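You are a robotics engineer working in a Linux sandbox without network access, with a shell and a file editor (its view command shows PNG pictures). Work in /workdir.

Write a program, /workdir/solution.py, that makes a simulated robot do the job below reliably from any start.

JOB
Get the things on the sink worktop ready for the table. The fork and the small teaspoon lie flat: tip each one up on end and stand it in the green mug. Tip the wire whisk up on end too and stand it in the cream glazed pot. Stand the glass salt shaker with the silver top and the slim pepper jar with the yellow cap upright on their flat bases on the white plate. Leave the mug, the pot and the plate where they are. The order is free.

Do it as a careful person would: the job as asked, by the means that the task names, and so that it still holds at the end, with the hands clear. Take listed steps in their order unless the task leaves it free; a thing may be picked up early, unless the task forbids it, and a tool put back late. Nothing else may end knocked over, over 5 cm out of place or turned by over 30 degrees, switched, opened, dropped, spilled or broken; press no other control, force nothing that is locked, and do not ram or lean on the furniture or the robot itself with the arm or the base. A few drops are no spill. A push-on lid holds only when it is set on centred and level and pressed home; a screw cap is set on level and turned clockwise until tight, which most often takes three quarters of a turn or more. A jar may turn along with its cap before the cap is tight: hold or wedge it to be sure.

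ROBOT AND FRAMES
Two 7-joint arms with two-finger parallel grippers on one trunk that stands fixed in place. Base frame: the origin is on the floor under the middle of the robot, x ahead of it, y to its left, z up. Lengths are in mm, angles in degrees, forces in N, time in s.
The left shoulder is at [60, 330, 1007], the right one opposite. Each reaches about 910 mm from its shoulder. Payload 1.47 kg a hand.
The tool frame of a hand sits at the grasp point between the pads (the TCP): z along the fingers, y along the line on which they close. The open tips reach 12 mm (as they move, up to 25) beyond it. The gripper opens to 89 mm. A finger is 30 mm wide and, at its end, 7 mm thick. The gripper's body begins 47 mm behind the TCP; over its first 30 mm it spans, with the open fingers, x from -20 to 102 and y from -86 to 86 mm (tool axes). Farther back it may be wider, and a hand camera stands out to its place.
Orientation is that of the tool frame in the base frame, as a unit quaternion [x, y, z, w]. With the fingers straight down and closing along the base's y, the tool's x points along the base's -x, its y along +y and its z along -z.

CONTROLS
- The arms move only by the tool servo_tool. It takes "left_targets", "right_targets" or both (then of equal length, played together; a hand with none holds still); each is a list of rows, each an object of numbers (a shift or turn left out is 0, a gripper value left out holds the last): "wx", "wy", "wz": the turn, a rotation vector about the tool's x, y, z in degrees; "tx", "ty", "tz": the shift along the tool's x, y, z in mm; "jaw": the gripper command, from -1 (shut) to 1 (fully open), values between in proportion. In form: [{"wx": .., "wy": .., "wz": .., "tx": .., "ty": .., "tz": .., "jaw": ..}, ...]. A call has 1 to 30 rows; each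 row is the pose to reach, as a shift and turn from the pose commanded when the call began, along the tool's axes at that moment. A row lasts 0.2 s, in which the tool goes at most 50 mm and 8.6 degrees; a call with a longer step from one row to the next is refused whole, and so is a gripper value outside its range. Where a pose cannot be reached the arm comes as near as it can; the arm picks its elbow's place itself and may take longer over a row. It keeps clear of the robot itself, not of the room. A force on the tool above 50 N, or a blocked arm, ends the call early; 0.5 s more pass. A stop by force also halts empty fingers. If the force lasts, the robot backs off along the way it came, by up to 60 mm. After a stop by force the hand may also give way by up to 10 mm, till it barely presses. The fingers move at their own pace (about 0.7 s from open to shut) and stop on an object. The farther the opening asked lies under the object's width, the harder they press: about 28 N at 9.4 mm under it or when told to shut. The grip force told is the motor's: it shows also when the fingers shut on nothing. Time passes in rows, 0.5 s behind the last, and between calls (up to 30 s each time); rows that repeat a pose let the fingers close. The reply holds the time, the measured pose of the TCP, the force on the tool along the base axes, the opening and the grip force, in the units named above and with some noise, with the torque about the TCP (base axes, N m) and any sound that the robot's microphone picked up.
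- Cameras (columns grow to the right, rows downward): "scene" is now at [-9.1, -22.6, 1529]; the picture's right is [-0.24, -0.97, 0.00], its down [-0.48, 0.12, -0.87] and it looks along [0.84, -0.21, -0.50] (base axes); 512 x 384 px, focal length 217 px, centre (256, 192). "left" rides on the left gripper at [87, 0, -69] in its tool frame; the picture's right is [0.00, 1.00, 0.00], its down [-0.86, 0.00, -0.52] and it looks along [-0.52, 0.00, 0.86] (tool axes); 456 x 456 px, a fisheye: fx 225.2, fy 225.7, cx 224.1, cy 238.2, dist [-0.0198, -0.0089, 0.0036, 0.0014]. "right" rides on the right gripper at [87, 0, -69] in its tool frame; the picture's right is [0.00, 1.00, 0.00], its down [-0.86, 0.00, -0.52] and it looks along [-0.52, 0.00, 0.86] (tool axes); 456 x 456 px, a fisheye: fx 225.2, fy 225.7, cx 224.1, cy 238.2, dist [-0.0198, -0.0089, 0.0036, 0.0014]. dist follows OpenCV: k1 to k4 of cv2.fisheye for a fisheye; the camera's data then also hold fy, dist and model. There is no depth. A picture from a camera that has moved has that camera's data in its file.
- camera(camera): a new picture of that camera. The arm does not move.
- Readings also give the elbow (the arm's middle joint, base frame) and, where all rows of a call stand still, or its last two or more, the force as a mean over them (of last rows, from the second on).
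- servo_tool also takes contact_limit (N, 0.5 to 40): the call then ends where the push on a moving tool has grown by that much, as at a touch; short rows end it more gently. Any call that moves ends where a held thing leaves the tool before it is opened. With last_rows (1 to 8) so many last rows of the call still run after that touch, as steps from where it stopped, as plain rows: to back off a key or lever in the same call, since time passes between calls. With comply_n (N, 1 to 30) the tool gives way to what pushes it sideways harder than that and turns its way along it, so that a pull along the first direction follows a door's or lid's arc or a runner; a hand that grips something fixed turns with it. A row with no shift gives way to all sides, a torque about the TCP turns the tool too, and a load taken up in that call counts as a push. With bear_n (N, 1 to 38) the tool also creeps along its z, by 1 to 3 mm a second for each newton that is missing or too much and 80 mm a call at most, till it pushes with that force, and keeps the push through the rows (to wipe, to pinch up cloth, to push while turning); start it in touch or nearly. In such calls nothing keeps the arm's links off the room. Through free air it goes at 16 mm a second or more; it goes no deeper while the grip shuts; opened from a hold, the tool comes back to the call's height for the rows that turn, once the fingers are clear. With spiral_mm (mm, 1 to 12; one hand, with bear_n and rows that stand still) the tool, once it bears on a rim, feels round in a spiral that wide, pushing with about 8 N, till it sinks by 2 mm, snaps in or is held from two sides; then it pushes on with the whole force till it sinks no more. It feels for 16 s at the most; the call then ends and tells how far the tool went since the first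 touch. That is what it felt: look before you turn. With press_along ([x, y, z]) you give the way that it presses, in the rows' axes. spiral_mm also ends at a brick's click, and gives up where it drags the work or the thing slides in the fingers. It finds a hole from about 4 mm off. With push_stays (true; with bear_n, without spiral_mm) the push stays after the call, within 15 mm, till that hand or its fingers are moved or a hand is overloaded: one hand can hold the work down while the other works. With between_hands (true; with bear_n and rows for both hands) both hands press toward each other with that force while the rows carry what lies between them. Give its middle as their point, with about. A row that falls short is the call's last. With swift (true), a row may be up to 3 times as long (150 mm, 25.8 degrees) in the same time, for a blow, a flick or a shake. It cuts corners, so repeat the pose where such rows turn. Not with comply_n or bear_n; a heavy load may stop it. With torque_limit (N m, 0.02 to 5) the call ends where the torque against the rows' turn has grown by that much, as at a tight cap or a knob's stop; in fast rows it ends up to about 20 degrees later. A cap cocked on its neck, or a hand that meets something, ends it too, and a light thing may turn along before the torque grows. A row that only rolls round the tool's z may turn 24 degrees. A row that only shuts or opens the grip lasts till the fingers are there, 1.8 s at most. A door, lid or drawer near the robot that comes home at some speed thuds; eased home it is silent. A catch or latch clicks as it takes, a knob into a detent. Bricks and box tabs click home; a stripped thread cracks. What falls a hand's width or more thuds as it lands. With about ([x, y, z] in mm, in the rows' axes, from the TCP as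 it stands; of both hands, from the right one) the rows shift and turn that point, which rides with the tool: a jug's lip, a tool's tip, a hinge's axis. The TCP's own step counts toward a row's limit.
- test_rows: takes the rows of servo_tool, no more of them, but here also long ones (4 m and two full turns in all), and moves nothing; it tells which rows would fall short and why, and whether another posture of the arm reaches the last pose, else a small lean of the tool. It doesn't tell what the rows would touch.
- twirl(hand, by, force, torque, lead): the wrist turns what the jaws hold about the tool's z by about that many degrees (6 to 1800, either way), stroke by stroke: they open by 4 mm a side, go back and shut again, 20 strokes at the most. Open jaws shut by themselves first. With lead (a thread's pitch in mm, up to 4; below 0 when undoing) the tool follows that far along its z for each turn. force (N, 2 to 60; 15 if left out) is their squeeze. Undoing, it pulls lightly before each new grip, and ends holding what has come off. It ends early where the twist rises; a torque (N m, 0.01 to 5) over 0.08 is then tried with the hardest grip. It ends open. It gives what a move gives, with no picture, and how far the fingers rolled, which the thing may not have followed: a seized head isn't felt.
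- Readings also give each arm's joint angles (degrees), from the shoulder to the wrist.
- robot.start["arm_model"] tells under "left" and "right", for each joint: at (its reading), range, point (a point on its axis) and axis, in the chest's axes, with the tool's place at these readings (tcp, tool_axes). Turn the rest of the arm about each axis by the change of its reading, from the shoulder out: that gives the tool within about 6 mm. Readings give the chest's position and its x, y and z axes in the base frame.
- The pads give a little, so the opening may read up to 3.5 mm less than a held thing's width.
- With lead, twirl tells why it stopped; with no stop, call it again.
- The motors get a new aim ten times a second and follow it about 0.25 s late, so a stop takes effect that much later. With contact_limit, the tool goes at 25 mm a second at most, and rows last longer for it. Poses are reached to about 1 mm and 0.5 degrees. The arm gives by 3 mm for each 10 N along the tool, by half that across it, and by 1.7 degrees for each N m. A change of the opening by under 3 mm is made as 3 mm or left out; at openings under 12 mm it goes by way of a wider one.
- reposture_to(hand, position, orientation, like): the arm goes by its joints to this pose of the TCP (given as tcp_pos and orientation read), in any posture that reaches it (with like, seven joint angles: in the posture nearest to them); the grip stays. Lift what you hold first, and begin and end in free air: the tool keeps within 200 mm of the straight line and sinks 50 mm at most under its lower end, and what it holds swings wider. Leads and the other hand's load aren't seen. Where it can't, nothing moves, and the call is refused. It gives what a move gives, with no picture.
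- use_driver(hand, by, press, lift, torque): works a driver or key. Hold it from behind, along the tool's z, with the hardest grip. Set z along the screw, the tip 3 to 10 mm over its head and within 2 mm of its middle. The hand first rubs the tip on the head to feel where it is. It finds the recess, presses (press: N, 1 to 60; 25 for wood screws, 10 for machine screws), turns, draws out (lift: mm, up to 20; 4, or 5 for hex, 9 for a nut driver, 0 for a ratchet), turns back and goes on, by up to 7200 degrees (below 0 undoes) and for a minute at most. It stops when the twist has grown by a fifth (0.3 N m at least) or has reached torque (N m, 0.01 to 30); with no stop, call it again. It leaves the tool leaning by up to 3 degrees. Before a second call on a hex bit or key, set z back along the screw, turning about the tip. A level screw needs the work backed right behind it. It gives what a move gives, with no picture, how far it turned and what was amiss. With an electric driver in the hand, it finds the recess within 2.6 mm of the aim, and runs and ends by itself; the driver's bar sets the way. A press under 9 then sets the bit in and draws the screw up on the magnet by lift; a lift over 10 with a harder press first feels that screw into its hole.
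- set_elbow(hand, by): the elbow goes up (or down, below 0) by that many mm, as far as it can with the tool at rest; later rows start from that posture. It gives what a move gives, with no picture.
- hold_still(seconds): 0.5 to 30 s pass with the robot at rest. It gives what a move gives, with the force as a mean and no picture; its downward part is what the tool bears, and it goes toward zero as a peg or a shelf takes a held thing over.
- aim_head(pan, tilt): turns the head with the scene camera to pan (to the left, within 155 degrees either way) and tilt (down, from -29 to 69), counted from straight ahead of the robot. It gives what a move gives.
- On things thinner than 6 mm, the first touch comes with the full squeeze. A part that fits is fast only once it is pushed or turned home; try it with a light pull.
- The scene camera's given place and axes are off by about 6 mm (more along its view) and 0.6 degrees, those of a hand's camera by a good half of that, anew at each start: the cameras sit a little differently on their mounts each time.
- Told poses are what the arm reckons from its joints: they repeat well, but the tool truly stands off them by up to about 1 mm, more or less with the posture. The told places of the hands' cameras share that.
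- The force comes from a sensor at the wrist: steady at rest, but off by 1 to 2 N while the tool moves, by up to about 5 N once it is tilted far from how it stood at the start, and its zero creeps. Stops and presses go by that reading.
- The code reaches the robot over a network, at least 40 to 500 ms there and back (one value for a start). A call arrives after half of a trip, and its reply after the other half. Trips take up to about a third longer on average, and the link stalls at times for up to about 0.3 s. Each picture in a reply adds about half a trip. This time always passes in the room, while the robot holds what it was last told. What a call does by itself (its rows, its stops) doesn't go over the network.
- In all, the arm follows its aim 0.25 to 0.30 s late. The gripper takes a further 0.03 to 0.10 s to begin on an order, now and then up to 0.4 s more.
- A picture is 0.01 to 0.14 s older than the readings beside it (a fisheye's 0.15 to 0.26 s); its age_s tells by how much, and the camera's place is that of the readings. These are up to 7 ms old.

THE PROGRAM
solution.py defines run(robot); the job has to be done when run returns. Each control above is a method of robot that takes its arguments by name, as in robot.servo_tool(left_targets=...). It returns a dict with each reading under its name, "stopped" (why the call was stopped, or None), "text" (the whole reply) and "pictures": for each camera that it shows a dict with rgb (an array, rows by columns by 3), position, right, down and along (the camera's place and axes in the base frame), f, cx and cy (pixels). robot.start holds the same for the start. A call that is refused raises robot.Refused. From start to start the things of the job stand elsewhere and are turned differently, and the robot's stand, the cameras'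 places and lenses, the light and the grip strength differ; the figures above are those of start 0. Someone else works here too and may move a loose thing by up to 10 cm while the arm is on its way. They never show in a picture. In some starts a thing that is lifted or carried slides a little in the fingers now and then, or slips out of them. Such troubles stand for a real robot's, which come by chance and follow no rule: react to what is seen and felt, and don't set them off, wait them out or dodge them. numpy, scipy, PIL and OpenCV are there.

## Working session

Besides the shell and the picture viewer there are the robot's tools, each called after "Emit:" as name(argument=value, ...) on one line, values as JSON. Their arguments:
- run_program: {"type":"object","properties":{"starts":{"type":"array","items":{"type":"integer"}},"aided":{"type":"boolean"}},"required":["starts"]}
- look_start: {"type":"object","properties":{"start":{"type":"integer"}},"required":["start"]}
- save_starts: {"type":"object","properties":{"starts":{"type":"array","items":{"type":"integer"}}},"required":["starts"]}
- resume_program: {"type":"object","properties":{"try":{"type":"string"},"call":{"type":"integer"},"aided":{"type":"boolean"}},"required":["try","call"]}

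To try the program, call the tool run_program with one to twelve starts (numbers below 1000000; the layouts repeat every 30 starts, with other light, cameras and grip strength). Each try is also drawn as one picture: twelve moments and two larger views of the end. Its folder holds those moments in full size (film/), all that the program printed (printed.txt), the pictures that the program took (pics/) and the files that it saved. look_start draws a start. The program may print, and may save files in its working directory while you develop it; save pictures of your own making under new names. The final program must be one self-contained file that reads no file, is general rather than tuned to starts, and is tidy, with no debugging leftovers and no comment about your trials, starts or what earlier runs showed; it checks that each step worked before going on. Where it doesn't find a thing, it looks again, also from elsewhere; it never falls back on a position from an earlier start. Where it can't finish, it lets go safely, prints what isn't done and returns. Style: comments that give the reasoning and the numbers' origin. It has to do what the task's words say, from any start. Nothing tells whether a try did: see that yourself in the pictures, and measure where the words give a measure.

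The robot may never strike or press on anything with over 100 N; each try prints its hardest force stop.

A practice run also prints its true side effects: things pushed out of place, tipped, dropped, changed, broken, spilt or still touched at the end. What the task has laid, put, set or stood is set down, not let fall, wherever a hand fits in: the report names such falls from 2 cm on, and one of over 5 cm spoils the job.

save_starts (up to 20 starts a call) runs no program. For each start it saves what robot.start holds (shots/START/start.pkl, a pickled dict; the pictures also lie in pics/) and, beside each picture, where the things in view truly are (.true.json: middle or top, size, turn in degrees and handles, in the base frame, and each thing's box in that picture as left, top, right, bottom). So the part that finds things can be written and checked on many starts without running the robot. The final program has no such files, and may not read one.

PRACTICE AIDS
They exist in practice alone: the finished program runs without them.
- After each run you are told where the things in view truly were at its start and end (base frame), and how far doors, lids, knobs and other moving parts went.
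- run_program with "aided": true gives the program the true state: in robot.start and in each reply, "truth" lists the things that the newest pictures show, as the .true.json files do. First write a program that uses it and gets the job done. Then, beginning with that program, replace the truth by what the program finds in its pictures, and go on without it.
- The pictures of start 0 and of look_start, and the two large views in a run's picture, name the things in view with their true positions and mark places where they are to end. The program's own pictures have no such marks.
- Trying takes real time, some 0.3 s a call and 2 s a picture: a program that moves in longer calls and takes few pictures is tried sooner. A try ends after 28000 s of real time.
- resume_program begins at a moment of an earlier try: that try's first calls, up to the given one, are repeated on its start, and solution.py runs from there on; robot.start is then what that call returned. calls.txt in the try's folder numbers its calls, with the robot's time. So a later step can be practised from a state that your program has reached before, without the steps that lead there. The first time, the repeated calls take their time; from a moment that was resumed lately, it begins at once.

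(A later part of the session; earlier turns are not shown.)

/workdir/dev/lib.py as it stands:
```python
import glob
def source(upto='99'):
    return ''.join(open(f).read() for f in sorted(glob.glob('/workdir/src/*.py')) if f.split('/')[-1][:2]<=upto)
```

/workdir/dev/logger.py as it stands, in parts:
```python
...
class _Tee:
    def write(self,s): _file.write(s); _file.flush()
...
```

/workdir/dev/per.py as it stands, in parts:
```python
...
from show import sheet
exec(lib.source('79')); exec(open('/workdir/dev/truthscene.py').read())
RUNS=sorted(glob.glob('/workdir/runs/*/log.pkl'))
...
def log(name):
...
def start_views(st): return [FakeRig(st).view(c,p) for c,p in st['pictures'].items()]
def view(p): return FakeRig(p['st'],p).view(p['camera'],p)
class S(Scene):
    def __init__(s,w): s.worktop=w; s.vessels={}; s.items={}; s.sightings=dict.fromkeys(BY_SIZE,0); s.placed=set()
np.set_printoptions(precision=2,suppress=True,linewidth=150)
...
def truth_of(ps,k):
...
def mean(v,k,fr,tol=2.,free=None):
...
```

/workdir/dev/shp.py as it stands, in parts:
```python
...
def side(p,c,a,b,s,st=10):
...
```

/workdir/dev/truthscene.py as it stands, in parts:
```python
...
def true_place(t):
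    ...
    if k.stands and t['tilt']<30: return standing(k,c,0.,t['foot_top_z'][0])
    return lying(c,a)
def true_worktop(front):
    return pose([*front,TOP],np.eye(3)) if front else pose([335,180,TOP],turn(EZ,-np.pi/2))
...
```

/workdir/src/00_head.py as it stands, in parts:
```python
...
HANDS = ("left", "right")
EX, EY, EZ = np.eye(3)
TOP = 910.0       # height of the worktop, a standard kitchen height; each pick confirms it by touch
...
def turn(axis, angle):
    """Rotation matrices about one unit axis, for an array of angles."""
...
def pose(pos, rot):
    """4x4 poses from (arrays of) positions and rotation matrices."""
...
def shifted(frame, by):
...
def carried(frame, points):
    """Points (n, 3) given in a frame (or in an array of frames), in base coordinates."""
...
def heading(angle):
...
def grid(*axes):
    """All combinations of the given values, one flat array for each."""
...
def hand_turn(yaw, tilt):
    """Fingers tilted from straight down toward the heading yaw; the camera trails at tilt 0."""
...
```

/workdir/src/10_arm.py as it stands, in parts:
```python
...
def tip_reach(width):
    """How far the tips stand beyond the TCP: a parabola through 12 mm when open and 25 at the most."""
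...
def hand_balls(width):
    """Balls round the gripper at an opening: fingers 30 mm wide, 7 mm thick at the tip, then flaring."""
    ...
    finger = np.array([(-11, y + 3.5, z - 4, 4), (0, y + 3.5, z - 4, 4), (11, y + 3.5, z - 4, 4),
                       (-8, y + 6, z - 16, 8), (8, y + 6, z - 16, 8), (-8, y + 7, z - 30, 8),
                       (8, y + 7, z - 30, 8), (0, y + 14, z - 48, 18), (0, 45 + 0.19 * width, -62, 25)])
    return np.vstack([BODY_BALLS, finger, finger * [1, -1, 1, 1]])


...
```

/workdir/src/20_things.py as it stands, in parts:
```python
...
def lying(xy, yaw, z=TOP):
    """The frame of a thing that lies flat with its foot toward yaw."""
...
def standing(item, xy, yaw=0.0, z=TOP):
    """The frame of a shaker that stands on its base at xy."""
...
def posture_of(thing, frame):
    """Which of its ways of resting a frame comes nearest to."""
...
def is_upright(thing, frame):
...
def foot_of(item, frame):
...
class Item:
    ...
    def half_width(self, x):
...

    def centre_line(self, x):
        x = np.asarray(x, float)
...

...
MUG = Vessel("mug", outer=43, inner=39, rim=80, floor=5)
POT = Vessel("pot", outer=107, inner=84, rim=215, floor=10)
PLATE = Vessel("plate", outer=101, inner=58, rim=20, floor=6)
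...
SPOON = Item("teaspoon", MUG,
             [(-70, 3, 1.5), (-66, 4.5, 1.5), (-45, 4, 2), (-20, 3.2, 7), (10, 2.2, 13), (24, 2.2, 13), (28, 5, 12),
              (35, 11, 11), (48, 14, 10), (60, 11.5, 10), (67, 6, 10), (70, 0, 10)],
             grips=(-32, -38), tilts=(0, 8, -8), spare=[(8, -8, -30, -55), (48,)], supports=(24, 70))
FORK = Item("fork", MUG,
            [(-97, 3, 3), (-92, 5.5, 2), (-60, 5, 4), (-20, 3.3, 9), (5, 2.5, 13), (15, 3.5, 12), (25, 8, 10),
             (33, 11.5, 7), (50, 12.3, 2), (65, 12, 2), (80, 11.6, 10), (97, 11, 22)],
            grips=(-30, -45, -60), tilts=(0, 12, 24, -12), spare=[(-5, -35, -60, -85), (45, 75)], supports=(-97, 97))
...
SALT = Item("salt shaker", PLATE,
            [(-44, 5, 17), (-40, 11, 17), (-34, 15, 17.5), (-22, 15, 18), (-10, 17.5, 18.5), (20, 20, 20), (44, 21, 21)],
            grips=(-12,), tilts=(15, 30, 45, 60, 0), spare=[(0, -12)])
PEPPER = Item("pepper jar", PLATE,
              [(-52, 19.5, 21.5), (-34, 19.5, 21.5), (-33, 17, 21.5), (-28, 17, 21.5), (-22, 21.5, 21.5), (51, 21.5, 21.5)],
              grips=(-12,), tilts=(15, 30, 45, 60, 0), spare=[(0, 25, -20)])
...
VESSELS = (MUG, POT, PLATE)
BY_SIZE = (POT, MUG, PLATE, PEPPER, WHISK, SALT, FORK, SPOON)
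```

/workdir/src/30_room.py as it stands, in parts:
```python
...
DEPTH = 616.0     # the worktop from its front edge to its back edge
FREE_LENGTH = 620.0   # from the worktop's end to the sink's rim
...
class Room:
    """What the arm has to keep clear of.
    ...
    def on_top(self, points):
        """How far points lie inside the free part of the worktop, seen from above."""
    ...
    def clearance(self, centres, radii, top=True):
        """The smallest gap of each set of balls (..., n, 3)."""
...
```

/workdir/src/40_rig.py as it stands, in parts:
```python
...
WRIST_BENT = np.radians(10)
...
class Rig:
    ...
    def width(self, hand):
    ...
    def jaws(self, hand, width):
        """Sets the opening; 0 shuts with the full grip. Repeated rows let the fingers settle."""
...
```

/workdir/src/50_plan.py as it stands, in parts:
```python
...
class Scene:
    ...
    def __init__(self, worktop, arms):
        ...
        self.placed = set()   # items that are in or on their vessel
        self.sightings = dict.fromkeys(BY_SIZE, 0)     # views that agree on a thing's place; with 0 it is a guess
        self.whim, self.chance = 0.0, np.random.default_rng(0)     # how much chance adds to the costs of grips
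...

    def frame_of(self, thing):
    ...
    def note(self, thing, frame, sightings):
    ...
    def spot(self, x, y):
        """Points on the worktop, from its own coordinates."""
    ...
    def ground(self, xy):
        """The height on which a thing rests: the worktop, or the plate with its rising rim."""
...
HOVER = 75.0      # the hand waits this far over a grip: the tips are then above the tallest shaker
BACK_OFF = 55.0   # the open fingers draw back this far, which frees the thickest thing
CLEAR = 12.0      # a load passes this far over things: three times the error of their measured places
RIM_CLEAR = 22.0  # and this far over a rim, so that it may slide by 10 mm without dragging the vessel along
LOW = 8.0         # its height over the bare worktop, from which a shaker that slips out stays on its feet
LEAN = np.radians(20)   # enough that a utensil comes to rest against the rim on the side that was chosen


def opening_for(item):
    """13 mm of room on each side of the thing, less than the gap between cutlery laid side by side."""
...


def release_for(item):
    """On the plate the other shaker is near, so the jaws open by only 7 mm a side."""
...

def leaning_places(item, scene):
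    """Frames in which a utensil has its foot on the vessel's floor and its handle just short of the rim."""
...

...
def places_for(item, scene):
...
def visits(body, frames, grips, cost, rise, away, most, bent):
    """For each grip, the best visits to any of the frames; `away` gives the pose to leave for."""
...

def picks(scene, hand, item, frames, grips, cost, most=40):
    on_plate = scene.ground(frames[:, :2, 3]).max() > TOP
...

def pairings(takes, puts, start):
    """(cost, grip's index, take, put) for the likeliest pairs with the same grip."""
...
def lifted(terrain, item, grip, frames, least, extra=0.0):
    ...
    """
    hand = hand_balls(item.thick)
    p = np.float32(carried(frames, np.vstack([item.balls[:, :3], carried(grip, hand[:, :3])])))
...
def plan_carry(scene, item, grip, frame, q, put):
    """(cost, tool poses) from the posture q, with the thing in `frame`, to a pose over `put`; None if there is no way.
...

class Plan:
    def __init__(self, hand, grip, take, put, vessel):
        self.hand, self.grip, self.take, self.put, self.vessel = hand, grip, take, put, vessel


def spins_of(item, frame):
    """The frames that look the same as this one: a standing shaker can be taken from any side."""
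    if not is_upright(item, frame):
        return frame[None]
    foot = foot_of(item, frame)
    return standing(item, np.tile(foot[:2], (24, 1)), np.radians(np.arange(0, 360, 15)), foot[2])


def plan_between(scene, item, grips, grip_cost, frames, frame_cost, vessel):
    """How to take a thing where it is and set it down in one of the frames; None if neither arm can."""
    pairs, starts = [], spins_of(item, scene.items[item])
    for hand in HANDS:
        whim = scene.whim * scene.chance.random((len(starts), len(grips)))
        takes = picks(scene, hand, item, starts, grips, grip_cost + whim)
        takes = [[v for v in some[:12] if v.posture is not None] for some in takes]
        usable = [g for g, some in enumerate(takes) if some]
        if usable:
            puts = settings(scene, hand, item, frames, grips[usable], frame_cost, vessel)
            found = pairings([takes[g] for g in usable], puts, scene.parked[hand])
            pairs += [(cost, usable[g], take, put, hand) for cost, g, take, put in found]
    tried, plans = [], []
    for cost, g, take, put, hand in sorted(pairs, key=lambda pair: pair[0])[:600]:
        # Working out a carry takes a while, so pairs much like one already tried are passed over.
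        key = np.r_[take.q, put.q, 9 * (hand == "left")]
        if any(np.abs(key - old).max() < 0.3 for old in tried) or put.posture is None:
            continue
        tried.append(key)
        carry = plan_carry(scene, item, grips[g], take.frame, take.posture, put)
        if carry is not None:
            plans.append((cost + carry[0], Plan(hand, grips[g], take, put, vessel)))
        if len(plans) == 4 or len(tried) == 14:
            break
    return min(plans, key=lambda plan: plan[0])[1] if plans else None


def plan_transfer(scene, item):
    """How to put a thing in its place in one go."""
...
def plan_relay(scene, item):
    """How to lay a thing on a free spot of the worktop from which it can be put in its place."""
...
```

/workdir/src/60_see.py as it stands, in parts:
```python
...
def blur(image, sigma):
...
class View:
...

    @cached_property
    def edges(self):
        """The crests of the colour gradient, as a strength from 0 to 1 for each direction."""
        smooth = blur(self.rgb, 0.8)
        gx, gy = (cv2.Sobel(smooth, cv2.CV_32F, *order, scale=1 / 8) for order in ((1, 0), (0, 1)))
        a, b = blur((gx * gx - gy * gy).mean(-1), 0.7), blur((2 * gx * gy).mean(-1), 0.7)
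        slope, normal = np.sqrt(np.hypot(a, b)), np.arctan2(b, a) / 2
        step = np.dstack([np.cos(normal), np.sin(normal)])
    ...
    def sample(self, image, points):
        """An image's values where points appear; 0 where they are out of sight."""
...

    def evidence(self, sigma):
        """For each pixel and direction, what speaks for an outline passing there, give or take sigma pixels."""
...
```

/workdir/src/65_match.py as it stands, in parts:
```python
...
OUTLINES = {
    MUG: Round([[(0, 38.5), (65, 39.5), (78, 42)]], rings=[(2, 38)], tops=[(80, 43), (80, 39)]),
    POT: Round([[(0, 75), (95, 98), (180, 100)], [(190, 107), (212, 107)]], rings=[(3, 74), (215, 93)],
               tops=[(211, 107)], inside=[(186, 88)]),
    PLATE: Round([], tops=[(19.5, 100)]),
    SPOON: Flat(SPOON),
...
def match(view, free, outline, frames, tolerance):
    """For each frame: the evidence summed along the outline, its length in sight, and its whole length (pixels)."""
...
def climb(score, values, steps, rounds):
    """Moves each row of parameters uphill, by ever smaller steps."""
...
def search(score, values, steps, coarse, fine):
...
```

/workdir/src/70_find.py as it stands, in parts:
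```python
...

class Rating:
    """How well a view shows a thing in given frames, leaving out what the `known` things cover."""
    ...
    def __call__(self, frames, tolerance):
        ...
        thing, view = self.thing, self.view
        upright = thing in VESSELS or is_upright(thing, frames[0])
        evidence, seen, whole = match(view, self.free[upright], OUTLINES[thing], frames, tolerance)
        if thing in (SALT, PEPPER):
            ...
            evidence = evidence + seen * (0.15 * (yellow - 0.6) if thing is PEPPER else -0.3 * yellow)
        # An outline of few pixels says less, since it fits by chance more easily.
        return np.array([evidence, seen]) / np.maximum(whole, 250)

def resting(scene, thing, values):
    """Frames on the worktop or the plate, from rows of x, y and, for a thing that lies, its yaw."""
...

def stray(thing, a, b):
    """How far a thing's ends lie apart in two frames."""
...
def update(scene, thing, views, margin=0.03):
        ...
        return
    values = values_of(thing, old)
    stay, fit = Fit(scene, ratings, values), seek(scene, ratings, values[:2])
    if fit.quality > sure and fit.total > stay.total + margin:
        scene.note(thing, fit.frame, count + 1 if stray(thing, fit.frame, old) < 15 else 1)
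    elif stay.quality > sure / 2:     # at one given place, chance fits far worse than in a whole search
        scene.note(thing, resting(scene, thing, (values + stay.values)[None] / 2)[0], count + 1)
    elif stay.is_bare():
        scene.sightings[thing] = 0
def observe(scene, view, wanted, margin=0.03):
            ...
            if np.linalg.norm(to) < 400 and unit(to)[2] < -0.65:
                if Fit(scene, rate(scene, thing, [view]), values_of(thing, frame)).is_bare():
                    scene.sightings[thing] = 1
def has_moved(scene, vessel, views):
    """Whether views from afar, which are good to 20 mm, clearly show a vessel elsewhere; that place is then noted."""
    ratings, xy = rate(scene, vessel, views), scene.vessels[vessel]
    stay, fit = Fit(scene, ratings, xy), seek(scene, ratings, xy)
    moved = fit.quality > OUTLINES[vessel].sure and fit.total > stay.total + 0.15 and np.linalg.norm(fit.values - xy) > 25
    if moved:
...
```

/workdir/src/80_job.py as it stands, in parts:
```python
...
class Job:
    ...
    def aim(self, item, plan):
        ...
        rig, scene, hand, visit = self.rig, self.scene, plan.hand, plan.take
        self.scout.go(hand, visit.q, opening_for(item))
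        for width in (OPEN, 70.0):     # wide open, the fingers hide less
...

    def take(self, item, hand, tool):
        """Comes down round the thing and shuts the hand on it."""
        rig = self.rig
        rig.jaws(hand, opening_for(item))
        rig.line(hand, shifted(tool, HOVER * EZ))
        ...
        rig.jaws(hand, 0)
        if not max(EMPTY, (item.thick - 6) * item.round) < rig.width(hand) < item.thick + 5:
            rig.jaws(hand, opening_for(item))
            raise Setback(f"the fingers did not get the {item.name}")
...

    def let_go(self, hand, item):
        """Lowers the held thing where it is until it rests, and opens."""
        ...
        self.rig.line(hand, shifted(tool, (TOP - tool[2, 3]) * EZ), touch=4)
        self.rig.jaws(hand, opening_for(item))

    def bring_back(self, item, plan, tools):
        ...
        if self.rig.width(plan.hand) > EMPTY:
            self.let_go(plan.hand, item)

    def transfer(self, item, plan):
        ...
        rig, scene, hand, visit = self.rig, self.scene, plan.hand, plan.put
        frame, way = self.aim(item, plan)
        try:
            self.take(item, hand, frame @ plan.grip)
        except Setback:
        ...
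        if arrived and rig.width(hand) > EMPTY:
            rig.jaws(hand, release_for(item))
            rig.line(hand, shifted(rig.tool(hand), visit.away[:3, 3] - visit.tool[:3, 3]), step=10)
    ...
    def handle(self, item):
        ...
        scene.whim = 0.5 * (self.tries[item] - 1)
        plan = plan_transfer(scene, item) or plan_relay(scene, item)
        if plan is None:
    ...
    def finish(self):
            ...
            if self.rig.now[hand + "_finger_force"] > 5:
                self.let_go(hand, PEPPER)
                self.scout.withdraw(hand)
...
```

```bash
cd /workdir; cat > dev/ed.py <<'E'
def sub(f,a,b):
    p='/workdir/src/'+f; s=open(p).read(); assert s.count(a)==1,(f,a[:60],s.count(a)); open(p,'w').write(s.replace(a,b))
def between(f,a,b,new):
    p='/workdir/src/'+f; s=open(p).read(); assert s.count(a)==1,(f,a,s.count(a)); i=s.index(a); j=len(s) if b is None else s.index(b,i); open(p,'w').write(s[:i]+new+s[j:])
E
cd dev; python3 - <<'E'
from ed import *
sub('10_arm.py','''                       (-8, y + 6, z - 16, 8), (8, y + 6, z - 16, 8), (-8, y + 7, z - 30, 8),
                       (8, y + 7, z - 30, 8), (0, y + 14''','''                       (-8, y + 3.5, z - 16, 7), (8, y + 3.5, z - 16, 7), (-8, y + 5, z - 30, 8),
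                       (8, y + 5, z - 30, 8), (0, y + 14''')
sub('20_things.py','''    def centre_line(self, x):''','''    def thickness(self, places):
        """The most that the pads find between them at these places."""
        return 2 * self.half_width(np.add.outer(places, [-12, 0, 12])).max()

    def centre_line(self, x):''')
f='50_plan.py'
between(f,'def opening_for','def leaning_places','''WIDE, NARROW = 13.0, 7.0     # room on each side of a thing in the open jaws; its place is known to 3 mm


class Grips:
    """Tool poses in the frame of a thing that rests as in `frame`, and what speaks against each.

    With `spare` places, they are grips that serve only to move it on the worktop.
    """

    def __init__(self, item, frame, play, spare=None):
        posture, places = posture_of(item, frame), np.array(spare or item.grips, float)
        self.thick = item.thickness(places)
        self.opening = self.thick + 2 * play
        self.release = self.thick + 2 * (NARROW if item.stands else play)     # on the plate the other shaker is near
        if is_upright(item, frame):
            tilt, x = grid(np.radians([0, 20, 35, 50, -20, -35, -50, -65]), item.grips)
            rot = hand_turn(0.0, tilt)
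            tip = carried(posture, item.centre_line(x)) + 14 * rot[:, :, 2]     # the pads' middle lies 14 mm behind
            self.cost = 0.5 * np.abs(tilt) + 0.2 * (tilt < 0)
        else:
            tilt, flip, rank = grid(np.radians(range(-60, 61, 12) if spare else item.tilts), [0, 1], np.arange(len(places)))
            rot = hand_turn(0.0, tilt) @ turn(EZ, np.pi * flip)
            # A thin handle is pinched with the tips' lower corner on the worktop, a thick one about its axis.
            tip = item.centre_line(places[rank]) + rot[:, :, 2] * 12 * item.round
            tip[:, 2] = np.maximum(tip[:, 2] * item.round, 15 * np.abs(np.sin(tilt)) + 3 * item.round)
            # Tilted pads hold less of a handle; with the camera over the handle's end the hand can come lower.
            self.cost = 0.4 * (tilt / np.abs(tilt).max()) ** 2 + 0.4 * flip * (not spare) + 0.2 * rank
        self.poses = np.linalg.inv(posture) @ pose(tip - rot[:, :, 2] * tip_reach(self.thick), rot)


''')
sub(f,'''against the rim on the side that was chosen


WIDE''','''against the rim on the side that was chosen
WIDE''')
between(f,'def picks(','def pairings','''def picks(scene, hand, item, frames, grips, cost, width, most=40):
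    on_plate = scene.ground(frames[:, :2, 3]).max() > TOP
    body = scene.body(hand, width, without=[item], bare=PLATE if on_plate else None)
    return visits(body, frames, grips, cost, HOVER, lambda t: shifted(t, 30 * EZ), most, WRIST_BENT)


def settings(scene, hand, item, frames, grips, cost, width, vessel):
    """Visits that set the thing down in the given frames: in its vessel, or (None) on the worktop."""
    body = scene.body(hand, width, without=[item], bare=vessel if vessel in (MUG, POT) else None)
    rise = RIM_CLEAR + vessel.rim - vessel.floor if vessel else CLEAR
    return visits(body, frames, grips, cost[:, None], rise, lambda t: shifted(t, -BACK_OFF * t[..., :3, 2]), 80, -np.pi)


''')
sub(f,'hand = hand_balls(item.thick)','hand = hand_balls(item.thickness(item.grips))')
between(f,'class Plan:',None,'''class Plan:
    def __init__(self, hand, grips, index, take, put, vessel):
        self.hand, self.grips, self.grip = hand, grips, grips.poses[index]
        self.take, self.put, self.vessel = take, put, vessel


def spins_of(item, frame):
    """The frames that look the same as this one: a standing shaker can be taken from any side."""
    if not is_upright(item, frame):
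        return frame[None]
    foot = foot_of(item, frame)
    return standing(item, np.tile(foot[:2], (24, 1)), np.radians(np.arange(0, 360, 15)), foot[2])


def plan_between(scene, item, grips, frames, frame_cost, vessel):
    """How to take a thing where it is and set it down in one of the frames; None if neither arm can."""
    pairs, starts = [], spins_of(item, scene.items[item])
    for hand in HANDS:
        whim = scene.whim * scene.chance.random((len(starts), len(grips.poses)))
        takes = picks(scene, hand, item, starts, grips.poses, grips.cost + whim, grips.opening)
        takes = [[v for v in some[:12] if v.posture is not None] for some in takes]
        usable = sorted((g for g, some in enumerate(takes) if some), key=lambda g: takes[g][0].cost)[:24]
        if usable:
            puts = settings(scene, hand, item, frames, grips.poses[usable], frame_cost, grips.release, vessel)
            found = pairings([takes[g] for g in usable], puts, scene.parked[hand])
            pairs += [(cost, usable[g], take, put, hand) for cost, g, take, put in found]
    tried, plans = [], []
    for cost, g, take, put, hand in sorted(pairs, key=lambda pair: pair[0])[:600]:
        # Working out a carry takes a while, so pairs much like one already tried are passed over.
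        key = np.r_[take.q, put.q, 9 * (hand == "left")]
        if any(np.abs(key - old).max() < 0.3 for old in tried) or put.posture is None:
            continue
        tried.append(key)
        carry = plan_carry(scene, item, grips.poses[g], take.frame, take.posture, put)
        if carry is not None:
            plans.append((cost + carry[0], Plan(hand, grips, g, take, put, vessel)))
        if len(plans) == 4 or len(tried) == 14:
            break
    return min(plans, key=lambda plan: plan[0])[1] if plans else None


def relay_spots(scene, item, places, place_cost):
    """Frames on free spots of the worktop from which a thing can be put in one of the places, and their costs."""
    frame = scene.items[item]
    x, y, yaw = grid(np.arange(110, DEPTH - 80, 55), np.arange(90, FREE_LENGTH - 80, 55), np.radians(np.arange(0, 360, 30)))
    spots = lying(scene.spot(x, y)[:, :2], yaw) @ posture_of(item, frame)
    room, balls = scene.room("left", without=[item]), carried(spots, item.balls[:, :3])
    free = (room.on_top(balls).min(1) > 40) & (room.clearance(balls, item.balls[:, 3], top=False) > 25)
    # Close to where it is now, it would be no better off.
    spots = spots[free & (np.linalg.norm(balls - carried(frame, item.balls[:, :3]), axis=-1).max(1) > 50)]
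    grips, onward = Grips(item, frame, WIDE), []
    for hand in HANDS:
        puts = settings(scene, hand, item, places, grips.poses, place_cost, grips.release, item.vessel)
        usable = [g for g, some in enumerate(puts) if any(v.posture is not None for v in some[:10])]
        usable = sorted(usable, key=lambda g: grips.cost[g] + puts[g][0].cost)[:4]
        if usable:
            cost = np.array([grips.cost[g] + puts[g][0].cost for g in usable])
            for g, some in zip(usable, picks(scene, hand, item, spots, grips.poses[usable], cost, grips.opening, 400)):
                ends = np.array([v.q for v in puts[g][:30]])
                onward += [(v.cost + 0.4 * np.linalg.norm(v.q - ends, axis=1).min(), v.frame) for v in some]
    onward.sort(key=lambda entry: entry[0])
    cost, spots = (np.array([entry[column] for entry in onward]) for column in (0, 1))
    first = np.sort(np.unique(spots, axis=0, return_index=True)[1])[:150]
    return spots[first], cost[first]


def plan_move(scene, item):
    """How to put a thing in its place or else on a spot from which that can be done; None if there is no way."""
    frame, places = scene.items[item], places_for(item, scene)
    for play in (WIDE, NARROW):
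        if plan := plan_between(scene, item, Grips(item, frame, play), *places, item.vessel):
            return plan
    spots, cost = relay_spots(scene, item, *places)
    for spare, play in [(item.spare[0], WIDE), *[(spare, NARROW) for spare in item.spare]] * (len(spots) > 0):
        if plan := plan_between(scene, item, Grips(item, frame, play, spare), spots, cost, None):
            return plan
    return None
''')
f='80_job.py'
sub(f,'self.scout.go(hand, visit.q, opening_for(item))','self.scout.go(hand, visit.q, plan.grips.opening)')
sub(f,'''    def take(self, item, hand, tool):
        """Comes down round the thing and shuts the hand on it."""
        rig = self.rig
        rig.jaws(hand, opening_for(item))''','''    def take(self, item, plan, tool):
        """Comes down round the thing and shuts the hand on it."""
        rig, hand, grips = self.rig, plan.hand, plan.grips
        rig.jaws(hand, grips.opening)''')
sub(f,'''(item.thick - 6) * item.round) < rig.width(hand) < item.thick + 5:
            rig.jaws(hand, opening_for(item))''','''(grips.thick - 6) * item.round) < rig.width(hand) < grips.thick + 5:
            rig.jaws(hand, grips.opening)''')
sub(f,'def let_go(self, hand, item):','def let_go(self, hand):')
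sub(f,'self.rig.jaws(hand, opening_for(item))','self.rig.jaws(hand, self.rig.width(hand) + 2 * NARROW)')
sub(f,'self.let_go(plan.hand, item)','self.let_go(plan.hand)')
sub(f,'self.let_go(hand, PEPPER)','self.let_go(hand)')
sub(f,'self.take(item, hand, frame @ plan.grip)','self.take(item, plan, frame @ plan.grip)')
sub(f,'release_for(item)','plan.grips.release')
sub(f,'plan_transfer(scene, item) or plan_relay(scene, item)','plan_move(scene, item)')
f='70_find.py'
between(f,'def resting(','def stray(','''def resting(scene, thing, posture, values):
    """Frames on the worktop or the plate, from rows of x, y and, for a thing that lies, its yaw."""
    z = TOP if thing in VESSELS else scene.ground(values[:, :2])[:, None]
    return lying(values[:, :2], values[:, 2] if values.shape[1] == 3 else 0.0, z) @ posture


def values_of(thing, frame):
    level = frame @ np.linalg.inv(posture_of(thing, frame))
    return level[:2, 3] if is_upright(thing, frame) else np.r_[level[:2, 3], np.arctan2(level[1, 0], level[0, 0])]


class Fit:
    """A thing fitted to each view by itself, within about 10 mm: the cameras' mounts are off, each in its own way."""

    def __init__(self, scene, ratings, frame):
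        thing, fits, rated = ratings[0].thing, [], []
        fine, posture, values = OUTLINES[thing].fine, posture_of(thing, frame), values_of(thing, frame)
        for rating in ratings:
            fit = climb(lambda v: rating(resting(scene, thing, posture, v), fine)[0], values[None],
                        np.array([4, 4, 0.04])[:len(values)], 4)[0]
            fits.append(fit[0])
            rated.append(rating(resting(scene, thing, posture, fit), fine)[:, 0])
        scores, seen = np.array(rated).T
        distances = [np.linalg.norm(rating.view.eye - frame[:3, 3]) for rating in ratings]
        fitted = np.average(fits, 0, np.maximum(scores, 1e-3) ** 2 / np.square(distances))
        self.frame, self.halfway = resting(scene, thing, posture, np.array([fitted, (fitted + values) / 2]))
        self.total, self.quality, self.seen = scores.sum(), scores.max(), seen.max()

    def is_bare(self):
        """Most of the outline's place is in sight, and nothing shows there."""
        return self.seen > 0.7 and self.quality < 0


def seek(scene, ratings, around=None):
    """The best fit of a thing at rest: anywhere, or as far `around` a frame as someone may have moved it."""
    thing, span = ratings[0].thing, np.arange(4, 700, 9.0)
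    spots = scene.spot(*grid(span, span))
    spots = spots[Room(scene.worktop).on_top(spots) > 0, :2]
    if around is not None:
        spots = spots[np.argsort(np.linalg.norm(spots - around[:2, 3], axis=1))[:700]]     # a circle of 135 mm
    index, yaw = grid(np.arange(len(spots)), np.radians(np.arange(0, 360, 9)))

    def best_in(posture):
        def score(values, tolerance):
            return sum(rating(resting(scene, thing, posture, values), tolerance)[0] for rating in ratings)

        values = spots if is_upright(thing, posture) else np.c_[spots[index], yaw]
        found = search(score, values, (9, 9, 0.16)[:values.shape[1]], 5.5, OUTLINES[thing].fine)
        return max((Fit(scene, ratings, frame) for frame in resting(scene, thing, posture, found[:5])),
                   key=lambda fit: fit.total)

    fit = best_in(thing.postures[0])
    # From one side a standing shaker also passes for a lying one, so that is asked only if it seems not to stand.
    if thing in scene.fallen or len(thing.postures) > 1 and fit.quality < OUTLINES[thing].sure:
        fit = max(fit, best_in(thing.postures[-1]), key=lambda either: either.total)
    return fit


''')
sub(f,'''        upright = thing in VESSELS or is_upright(thing, frames[0])
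        evidence, seen, whole = match(view, self.free[upright], OUTLINES[thing], frames, tolerance)''','''        evidence, seen, whole = match(view, self.free[is_upright(thing, frames[0])], OUTLINES[thing], frames, tolerance)''')
sub(f,'''    values = values_of(thing, old)
    stay, fit = Fit(scene, ratings, values), seek(scene, ratings, values[:2])''','''    stay, fit = Fit(scene, ratings, old), seek(scene, ratings, old)''')
sub(f,'''resting(scene, thing, (values + stay.values)[None] / 2)[0], count + 1)
    elif stay.is_bare():''','''stay.halfway, count + 1)
    elif stay.is_bare() or count == 1:     # a single sighting that is not borne out counts for nothing''')
sub(f,'rate(scene, thing, [view]), values_of(thing, frame))','rate(scene, thing, [view]), frame)')
sub(f,'''    ratings, xy = rate(scene, vessel, views), scene.vessels[vessel]
    stay, fit = Fit(scene, ratings, xy), seek(scene, ratings, xy)''','''    ratings, old = rate(scene, vessel, views), scene.frame_of(vessel)
    stay, fit = Fit(scene, ratings, old), seek(scene, ratings, old)''')
sub(f,'np.linalg.norm(fit.values - xy) > 25','stray(vessel, fit.frame, old) > 25')
sub('50_plan.py','''        self.sightings =''','''        self.fallen = set()   # items that may have turned over
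        self.sightings =''')
E
sed -i 's/s.placed=set()/s.placed=set(); s.fallen=set()/' per.py
python3 - <<'E'
s=open('/workdir/dev/truthscene.py').read()
s=s.replace("    return lying(c,a)\n","    return lying(c,a)@(k.postures[-1] if t['tilt']>120 and not k.round else np.eye(4))\n")
open('/workdir/dev/truthscene.py','w').write(s)
E
cat > t_over.py <<'E'
from per import *
for name,first in (('023_start311',16),('023_start321',17),('023_start319',16),('023_start317',17),('023_start322',26)):
    st,L=log(name); w=find_worktop(start_views(st))[0]; w=find_worktop([view(p) for p in L[:4]],w)[0]; res=[]
    k=FORK if '322' in name else SPOON
    for i,p in enumerate(L):
        if i<first-12 or not re.match('(close|hover|before) '+k.name,p['tag']): continue
        t=truth_of([p],k)
        if t is None or 30<t['tilt']<150: continue
        sc=S(w)
        for o in BY_SIZE:
            to=truth_of(L[:i+1],o)
            if o is not k and to and (o in VESSELS or to['tilt']<30): sc.note(o,lying(true_place(to),0.) if o in VESSELS else true_place(to),2)
        r=rate(sc,k,[view(p)]); tr=true_place(t); out=[]; P=k.postures
        for q in P:
            k.postures=P; save=posture_of
            k2=[q]; 
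            class K: pass
            sc.fallen=set(); k.postures=[q]; f=seek(sc,r,tr); k.postures=P
            out+= [f.total,stray(k,f.frame*[[1],[1],[0],[1]],tr*[[1],[1],[0],[1]])]
        res.append('%d t%d up %.2f(%.0f) down %.2f(%.0f)%s'%(i,t['tilt'],*out,' WRONG' if (out[2]>out[0])!=(t['tilt']>90) else ''))
        if len(res)>22: break
    print(name,' | '.join(res),flush=True)
E
python3 t_over.py
```

```text
023_start311 11 t0 up 0.24(1) down 0.18(8) | 13 t0 up 0.19(2) down 0.20(8) WRONG | 14 t0 up 0.20(5) down 0.20(6) | 16 t176 up 0.17(12) down 0.26(2) | 17 t176 up 0.23(7) down 0.34(3) | 18 t176 up 0.40(3) down 0.37(1) WRONG | 20 t176 up 0.40(4) down 0.39(1) WRONG | 21 t176 up 0.37(4) down 0.36(1) WRONG | 23 t176 up 0.25(186) down 0.40(5) | 24 t176 up 0.16(22) down 0.28(4) | 25 t176 up 0.28(12) down 0.35(1) | 26 t176 up 0.36(7) down 0.39(2) | 27 t176 up 0.40(4) down 0.38(2) WRONG | 75 t176 up 0.18(13) down 0.33(2) | 76 t176 up 0.04(163) down 0.07(161) | 77 t176 up 0.16(43) down 0.28(3) | 78 t176 up 0.18(25) down 0.32(6) | 79 t176 up 0.24(11) down 0.31(2) | 80 t176 up 0.34(10) down 0.38(4) | 82 t176 up 0.28(10) down 0.37(1) | 83 t176 up 0.19(16) down 0.33(3) | 84 t176 up 0.35(4) down 0.32(1) WRONG | 85 t176 up 0.14(45) down 0.29(3)
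023_start321 12 t0 up 0.36(2) down 0.32(4) | 14 t0 up 0.34(1) down 0.32(10) | 15 t0 up 0.32(1) down 0.18(11) | 21 t176 up 0.38(3) down 0.35(2) WRONG | 22 t176 up 0.46(3) down 0.41(2) WRONG
023_start319 11 t0 up 0.32(2) down 0.29(8) | 13 t0 up 0.31(3) down 0.25(9) | 14 t0 up 0.33(3) down 0.18(21) | 16 t18 up 0.19(4) down 0.14(9) | 17 t18 up 0.28(2) down 0.25(3) | 21 t18 up 0.21(2) down 0.18(2) | 22 t18 up 0.24(3) down 0.15(6) | 24 t18 up 0.17(2) down 0.10(23) | 25 t18 up 0.12(7) down 0.11(13) | 71 t18 up 0.24(3) down 0.21(8) | 72 t18 up 0.29(2) down 0.23(13)
023_start317 13 t0 up 0.19(6) down 0.16(18) | 15 t0 up 0.20(2) down 0.14(5) | 16 t0 up 0.24(3) down 0.18(9) | 18 t0 up 0.21(2) down 0.18(3) | 19 t0 up 0.23(4) down 0.16(17)
023_start322 23 t0 up 0.35(2) down 0.33(7) | 24 t0 up 0.35(1) down 0.31(1) | 26 t0 up 0.30(5) down 0.12(3) | 27 t0 up 0.28(4) down 0.12(21) | 31 t0 up 0.37(3) down 0.34(5) | 32 t0 up 0.18(2) down 0.16(8) | 33 t0 up 0.32(3) down 0.29(4) | 70 t0 up 0.34(2) down 0.34(2) | 71 t0 up 0.26(1) down 0.29(2) WRONG | 73 t0 up 0.37(2) down 0.24(3) | 74 t0 up 0.31(2) down 0.09(194) | 76 t0 up 0.35(1) down 0.34(5) | 77 t0 up 0.36(1) down 0.31(2)
```

```bash
cd /workdir/dev; cat > t_over2.py <<'E'
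from per import *
res={SALT:[],PEPPER:[]}
for name in ['023_start3%d'%n for n in (12,13,14,16,18,20)]:
    st,L=log(name); w=find_worktop(start_views(st))[0]; w=find_worktop([view(p) for p in L[:4]],w)[0]
    for i,p in enumerate(L):
      for k in res:
        if not re.match('(close|hover) '+k.name,p['tag']): continue
        t=truth_of([p],k)
        if t is None: continue
        sc=S(w)
        for o in BY_SIZE:
            to=truth_of(L[:i+1],o)
            if o is not k and to and (o in VESSELS or to['tilt']<30): sc.note(o,lying(true_place(to),0.) if o in VESSELS else true_place(to),2)
        r=rate(sc,k,[view(p)]); tr=true_place(t); out=[]; P=k.postures
        for q in P:
            k.postures=[q]; f=seek(sc,r,tr); k.postures=P; out+=[f.total]
        res[k].append(out)
for k,v in res.items():
    v=np.array(v); print(k.name,np.sort(v[:,0]-v[:,1]),v.mean(0))
E
python3 t_over2.py
```

```text
salt shaker [0.06 0.07 0.11 0.13 0.17 0.17 0.19 0.19 0.2  0.2  0.2  0.21 0.21 0.23 0.23 0.24 0.24 0.25 0.25 0.26 0.26 0.26 0.27 0.29 0.3  0.3  0.32 0.35 0.36
 0.38] [0.31 0.08]
pepper jar [0.13 0.22 0.24 0.27 0.28 0.28 0.29 0.3  0.3  0.32 0.33 0.33 0.33 0.34 0.34 0.34 0.34 0.34 0.36 0.39 0.42 0.43 0.43 0.43 0.44 0.45 0.48] [0.39 0.05]
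```

```bash
cd /workdir/dev; python3 - <<'E'
from ed import *
import subprocess
subprocess.run("sed -i 's/scene\.fallen/scene.handled/; s/self\.fallen = set()   # items that may have turned over/self.handled = set()  # items that may have turned over, since the fingers have been at them/' /workdir/src/*.py; sed -i 's/s\.fallen/s.handled/' per.py",shell=True)
f='70_find.py'
sub(f,'''    # From one side a standing shaker also passes for a lying one, so that is asked only if it seems not to stand.
''','')
sub(f,'''    if fit.quality > sure and fit.total > stay.total + margin:''','''    # Seen along its length, cutlery looks much the same face up and face down.
    margin += 0.03 * (posture_of(thing, fit.frame) is not posture_of(thing, old))
    if fit.quality > sure and fit.total > stay.total + margin:''')
sub('80_job.py','''        frame, way = self.aim(item, plan)
''','''        frame, way = self.aim(item, plan)
        scene.handled.add(item)
''')
sub('60_see.py','''    def evidence(self''','''    @cached_property
    def green(self):
        """How far green outweighs the other colours."""
        red, green, blue = np.moveaxis(blur(self.rgb, 1.0) + 8, -1, 0)
        return 1 - (red + blue) / (2 * green)

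    def evidence(self''')
sub(f,'''        # An outline of few pixels''','''        if thing is MUG:
            evidence = evidence + seen * GK * green_lead(view, frames[:, :3, 3])
        # An outline of few pixels''')
sub(f,'''class Rating:''','''GK=0.7
def green_lead(view, feet):
    """By how much the near wall of a mug in these places is greener than what lies round it."""
    toward = np.arctan2(*(view.eye - feet)[:, 1::-1].T)[:, None]
    means = []
    for rows in ([(a, 39, z) for a in (-0.7, 0, 0.7) for z in (14, 60)],
                 [(-1.6, 58, 40), (1.6, 58, 40), (0, 70, 0), (0, 0, 80)]):
        angle, radius, z = np.transpose(rows)
        points = feet[:, None] + radius[:, None] * heading(toward + angle) + z[:, None] * EZ
        means.append(view.sample(view.green, points).sum(1) / np.maximum(view.sample(view.free, points).sum(1), 1))
    return np.clip(means[0] - means[1], -0.1, 0.3)


class Rating:''')
E
cat > t_moved.py <<'E'
from per import *
import per
rng=np.random.default_rng(0); rows=[]
for r in RUNS:
    if not re.search('02[23]_',r): continue
    st,L=log(r); w=find_worktop(start_views(st))[0]; w=find_worktop([view(p) for p in L[:4]],w)[0]; n=0
    for i,p in enumerate(L[:-1]):
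        if p['tag'].startswith('watch') and p['tag']!='watch ' and p['camera']=='left':
            k={v.name:v for v in VESSELS}[p['tag'][6:]]; n+=1
            if k is not MUG and n%3: continue
            sc=S(w)
            for o in VESSELS: sc.note(o,lying(true_place(truth_of(L[:i+1],o)),0.),2)
            vs=[view(p),view(L[i+1])]; tr=sc.frame_of(k); R=rate(sc,k,vs)
            for gk in (0,.7,1.2) if k is MUG else (0,):
                GK=gk; fit=seek(sc,R,tr); 
                for d in (0,30,40,60,90):
                  for _ in range(1 if d==0 else 2):
                    fr=shifted(tr,d*heading(rng.uniform(0,7))); stay=Fit(sc,R,fr)
                    rows.append((VESSELS.index(k),gk,d,stay.total,fit.total,stray(k,fit.frame,fr),stray(k,fit.frame,tr),fit.seen,stay.seen))
pickle.dump(np.array(rows),open('mv.pkl','wb'))
R=np.array(rows)
for k,gk in ((0,0),(0,.7),(0,1.2),(1,0),(2,0)):
  for d in (0,30,40,60,90):
    m=R[(R[:,0]==k)&(R[:,1]==gk)&(R[:,2]==d)]; P=lambda x:np.percentile(x,[0,5,25,50,95,100])
    print(k,gk,d,len(m),'lead',P(m[:,4]-m[:,3]),'ratio',P(m[:,3]/m[:,4])[[3,4,5]],*(('fit',P(m[:,4])[:4],'err',P(m[:,6])[3:].round()) if d==0 else ()))
E
time python3 t_moved.py
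```

```text
0 0 0 50 lead [-0.   -0.    0.    0.    0.03  0.09] ratio [0.95 1.   1.02] fit [0.04 0.05 0.07 0.1 ] err [11. 22. 24.]
0 0 30 100 lead [0.   0.02 0.1  0.12 0.25 0.3 ] ratio [-0.24  0.74  1.  ]
0 0 40 100 lead [0.04 0.09 0.12 0.17 0.28 0.32] ratio [-0.61 -0.12  0.2 ]
0 0 60 100 lead [0.06 0.09 0.15 0.19 0.32 0.37] ratio [-0.67 -0.06  0.19]
0 0 90 100 lead [0.05 0.09 0.15 0.22 0.35 0.41] ratio [-0.82 -0.17  0.07]
0 0.7 0 50 lead [-0.   -0.    0.    0.    0.03  0.09] ratio [0.95 1.   1.02] fit [0.04 0.05 0.07 0.1 ] err [11. 22. 24.]
0 0.7 30 100 lead [0.01 0.05 0.1  0.13 0.24 0.29] ratio [-0.34  0.48  0.83]
0 0.7 40 100 lead [0.02 0.08 0.12 0.16 0.28 0.32] ratio [-0.54 -0.02  0.63]
0 0.7 60 100 lead [0.03 0.09 0.15 0.2  0.32 0.39] ratio [-0.74 -0.3   0.31]
0 0.7 90 100 lead [0.02 0.09 0.15 0.22 0.36 0.4 ] ratio [-0.93 -0.06  0.33]
0 1.2 0 50 lead [-0.   -0.    0.    0.    0.03  0.09] ratio [0.95 1.   1.02] fit [0.04 0.05 0.07 0.1 ] err [11. 22. 24.]
0 1.2 30 100 lead [0.01 0.03 0.1  0.12 0.26 0.27] ratio [-0.26  0.59  0.75]
0 1.2 40 100 lead [0.04 0.08 0.13 0.17 0.28 0.3 ] ratio [-0.54  0.04  0.54]
0 1.2 60 100 lead [0.05 0.08 0.14 0.18 0.32 0.37] ratio [-0.65 -0.03  0.15]
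0 1.2 90 100 lead [0.06 0.09 0.17 0.22 0.36 0.44] ratio [-0.98 -0.18 -0.03]
1 0 0 12 lead [-0.   -0.    0.    0.01  0.02  0.02] ratio [0.98 1.01 1.02] fit [0.17 0.19 0.22 0.23] err [ 8. 18. 18.]
1 0 30 24 lead [0.04 0.05 0.13 0.22 0.33 0.39] ratio [0.17 0.76 0.78]
1 0 40 24 lead [0.06 0.11 0.22 0.28 0.38 0.39] ratio [-0.18  0.38  0.72]
1 0 60 24 lead [0.26 0.29 0.33 0.38 0.46 0.47] ratio [-0.56 -0.32 -0.3 ]
1 0 90 24 lead [0.3  0.3  0.32 0.42 0.51 0.53] ratio [-0.76 -0.3  -0.26]
2 0 0 16 lead [-0.   -0.    0.    0.    0.01  0.01] ratio [1.   1.   1.01] fit [0.52 0.52 0.58 0.61] err [1. 2. 2.]
2 0 30 32 lead [0.69 0.7  0.73 0.78 0.96 0.97] ratio [-0.31 -0.13 -0.07]
2 0 40 32 lead [0.71 0.75 0.82 0.87 0.94 1.07] ratio [-0.43 -0.22 -0.21]
2 0 60 32 lead [0.73 0.74 0.83 0.88 1.03 1.09] ratio [-0.44 -0.25 -0.24]
2 0 90 32 lead [0.73 0.75 0.82 0.89 1.   1.02] ratio [-0.45 -0.31 -0.28]<stdin>:3: SyntaxWarning: invalid escape sequence '\.'

real	1m21.785s
user	1m21.371s
sys	0m2.163s
```

```bash
cd /workdir/dev; sed -i 's/GK=gk;/per.GK=gk;/; s/(0,.7,1.2)/(0,1.2,2.5)/; s/((0,0),(0,.7),(0,1.2),(1,0),(2,0))/((0,0),(0,1.2),(0,2.5))/; s/if k is not MUG and n%3: continue/if k is not MUG: continue/' t_moved.py; sed -i 's/            for gk in/            print(max(green_lead(v,tr[None,:3,3])[0] for v in vs).round(2),end=" ")\n            for gk in/' t_moved.py; python3 t_moved.py
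```

```text
0.1 0.03 0.12 0.11 0.17 0.14 0.17 0.18 0.05 0.05 0.06 0.05 0.12 0.1 0.1 0.09 0.14 0.1 0.13 0.07 0.11 0.08 0.1 0.06 0.11 0.08 0.1 0.08 0.17 0.14 0.14 0.12 0.12 0.08 0.13 0.12 0.16 0.13 0.11 0.06 0.13 0.05 0.16 0.12 0.16 0.14 0.15 0.12 0.1 0.07 0 0 0 50 lead [-0.   -0.    0.    0.    0.03  0.08] ratio [0.93 1.01 1.02] fit [0.01 0.02 0.05 0.08] err [11. 21. 24.]
0 0 30 100 lead [-0.    0.03  0.08  0.12  0.22  0.26] ratio [-0.59  0.69  1.  ]
0 0 40 100 lead [0.05 0.06 0.11 0.15 0.26 0.28] ratio [-0.91 -0.1   0.23]
0 0 60 100 lead [0.01 0.08 0.13 0.17 0.28 0.3 ] ratio [-1.01 -0.38  0.34]
0 0 90 100 lead [-0.01  0.07  0.13  0.17  0.28  0.39] ratio [-1.19 -0.23  1.31]
0 1.2 0 50 lead [-0.   -0.    0.    0.    0.03  0.09] ratio [0.97 1.01 1.01] fit [0.04 0.06 0.09 0.12] err [10. 22. 24.]
0 1.2 30 100 lead [0.   0.03 0.1  0.13 0.26 0.31] ratio [-0.19  0.72  0.99]
0 1.2 40 100 lead [0.04 0.08 0.14 0.18 0.31 0.34] ratio [-0.42  0.04  0.56]
0 1.2 60 100 lead [0.05 0.08 0.15 0.21 0.35 0.41] ratio [-0.51  0.    0.15]
0 1.2 90 100 lead [0.07 0.1  0.18 0.24 0.39 0.53] ratio [-0.8  -0.15  0.  ]
0 2.5 0 50 lead [-0.   -0.    0.    0.01  0.09  0.16] ratio [0.95 1.01 1.01] fit [0.06 0.1  0.13 0.19] err [ 10.  98. 115.]
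0 2.5 30 100 lead [0.01 0.06 0.11 0.16 0.32 0.38] ratio [0.08 0.76 0.89]
0 2.5 40 100 lead [0.03 0.09 0.15 0.22 0.36 0.4 ] ratio [-0.13  0.33  0.89]
0 2.5 60 100 lead [0.06 0.12 0.2  0.26 0.46 0.51] ratio [-0.29  0.03  0.23]
0 2.5 90 100 lead [-0.    0.12  0.25  0.31  0.49  0.55] ratio [-0.51 -0.1   1.01]
```

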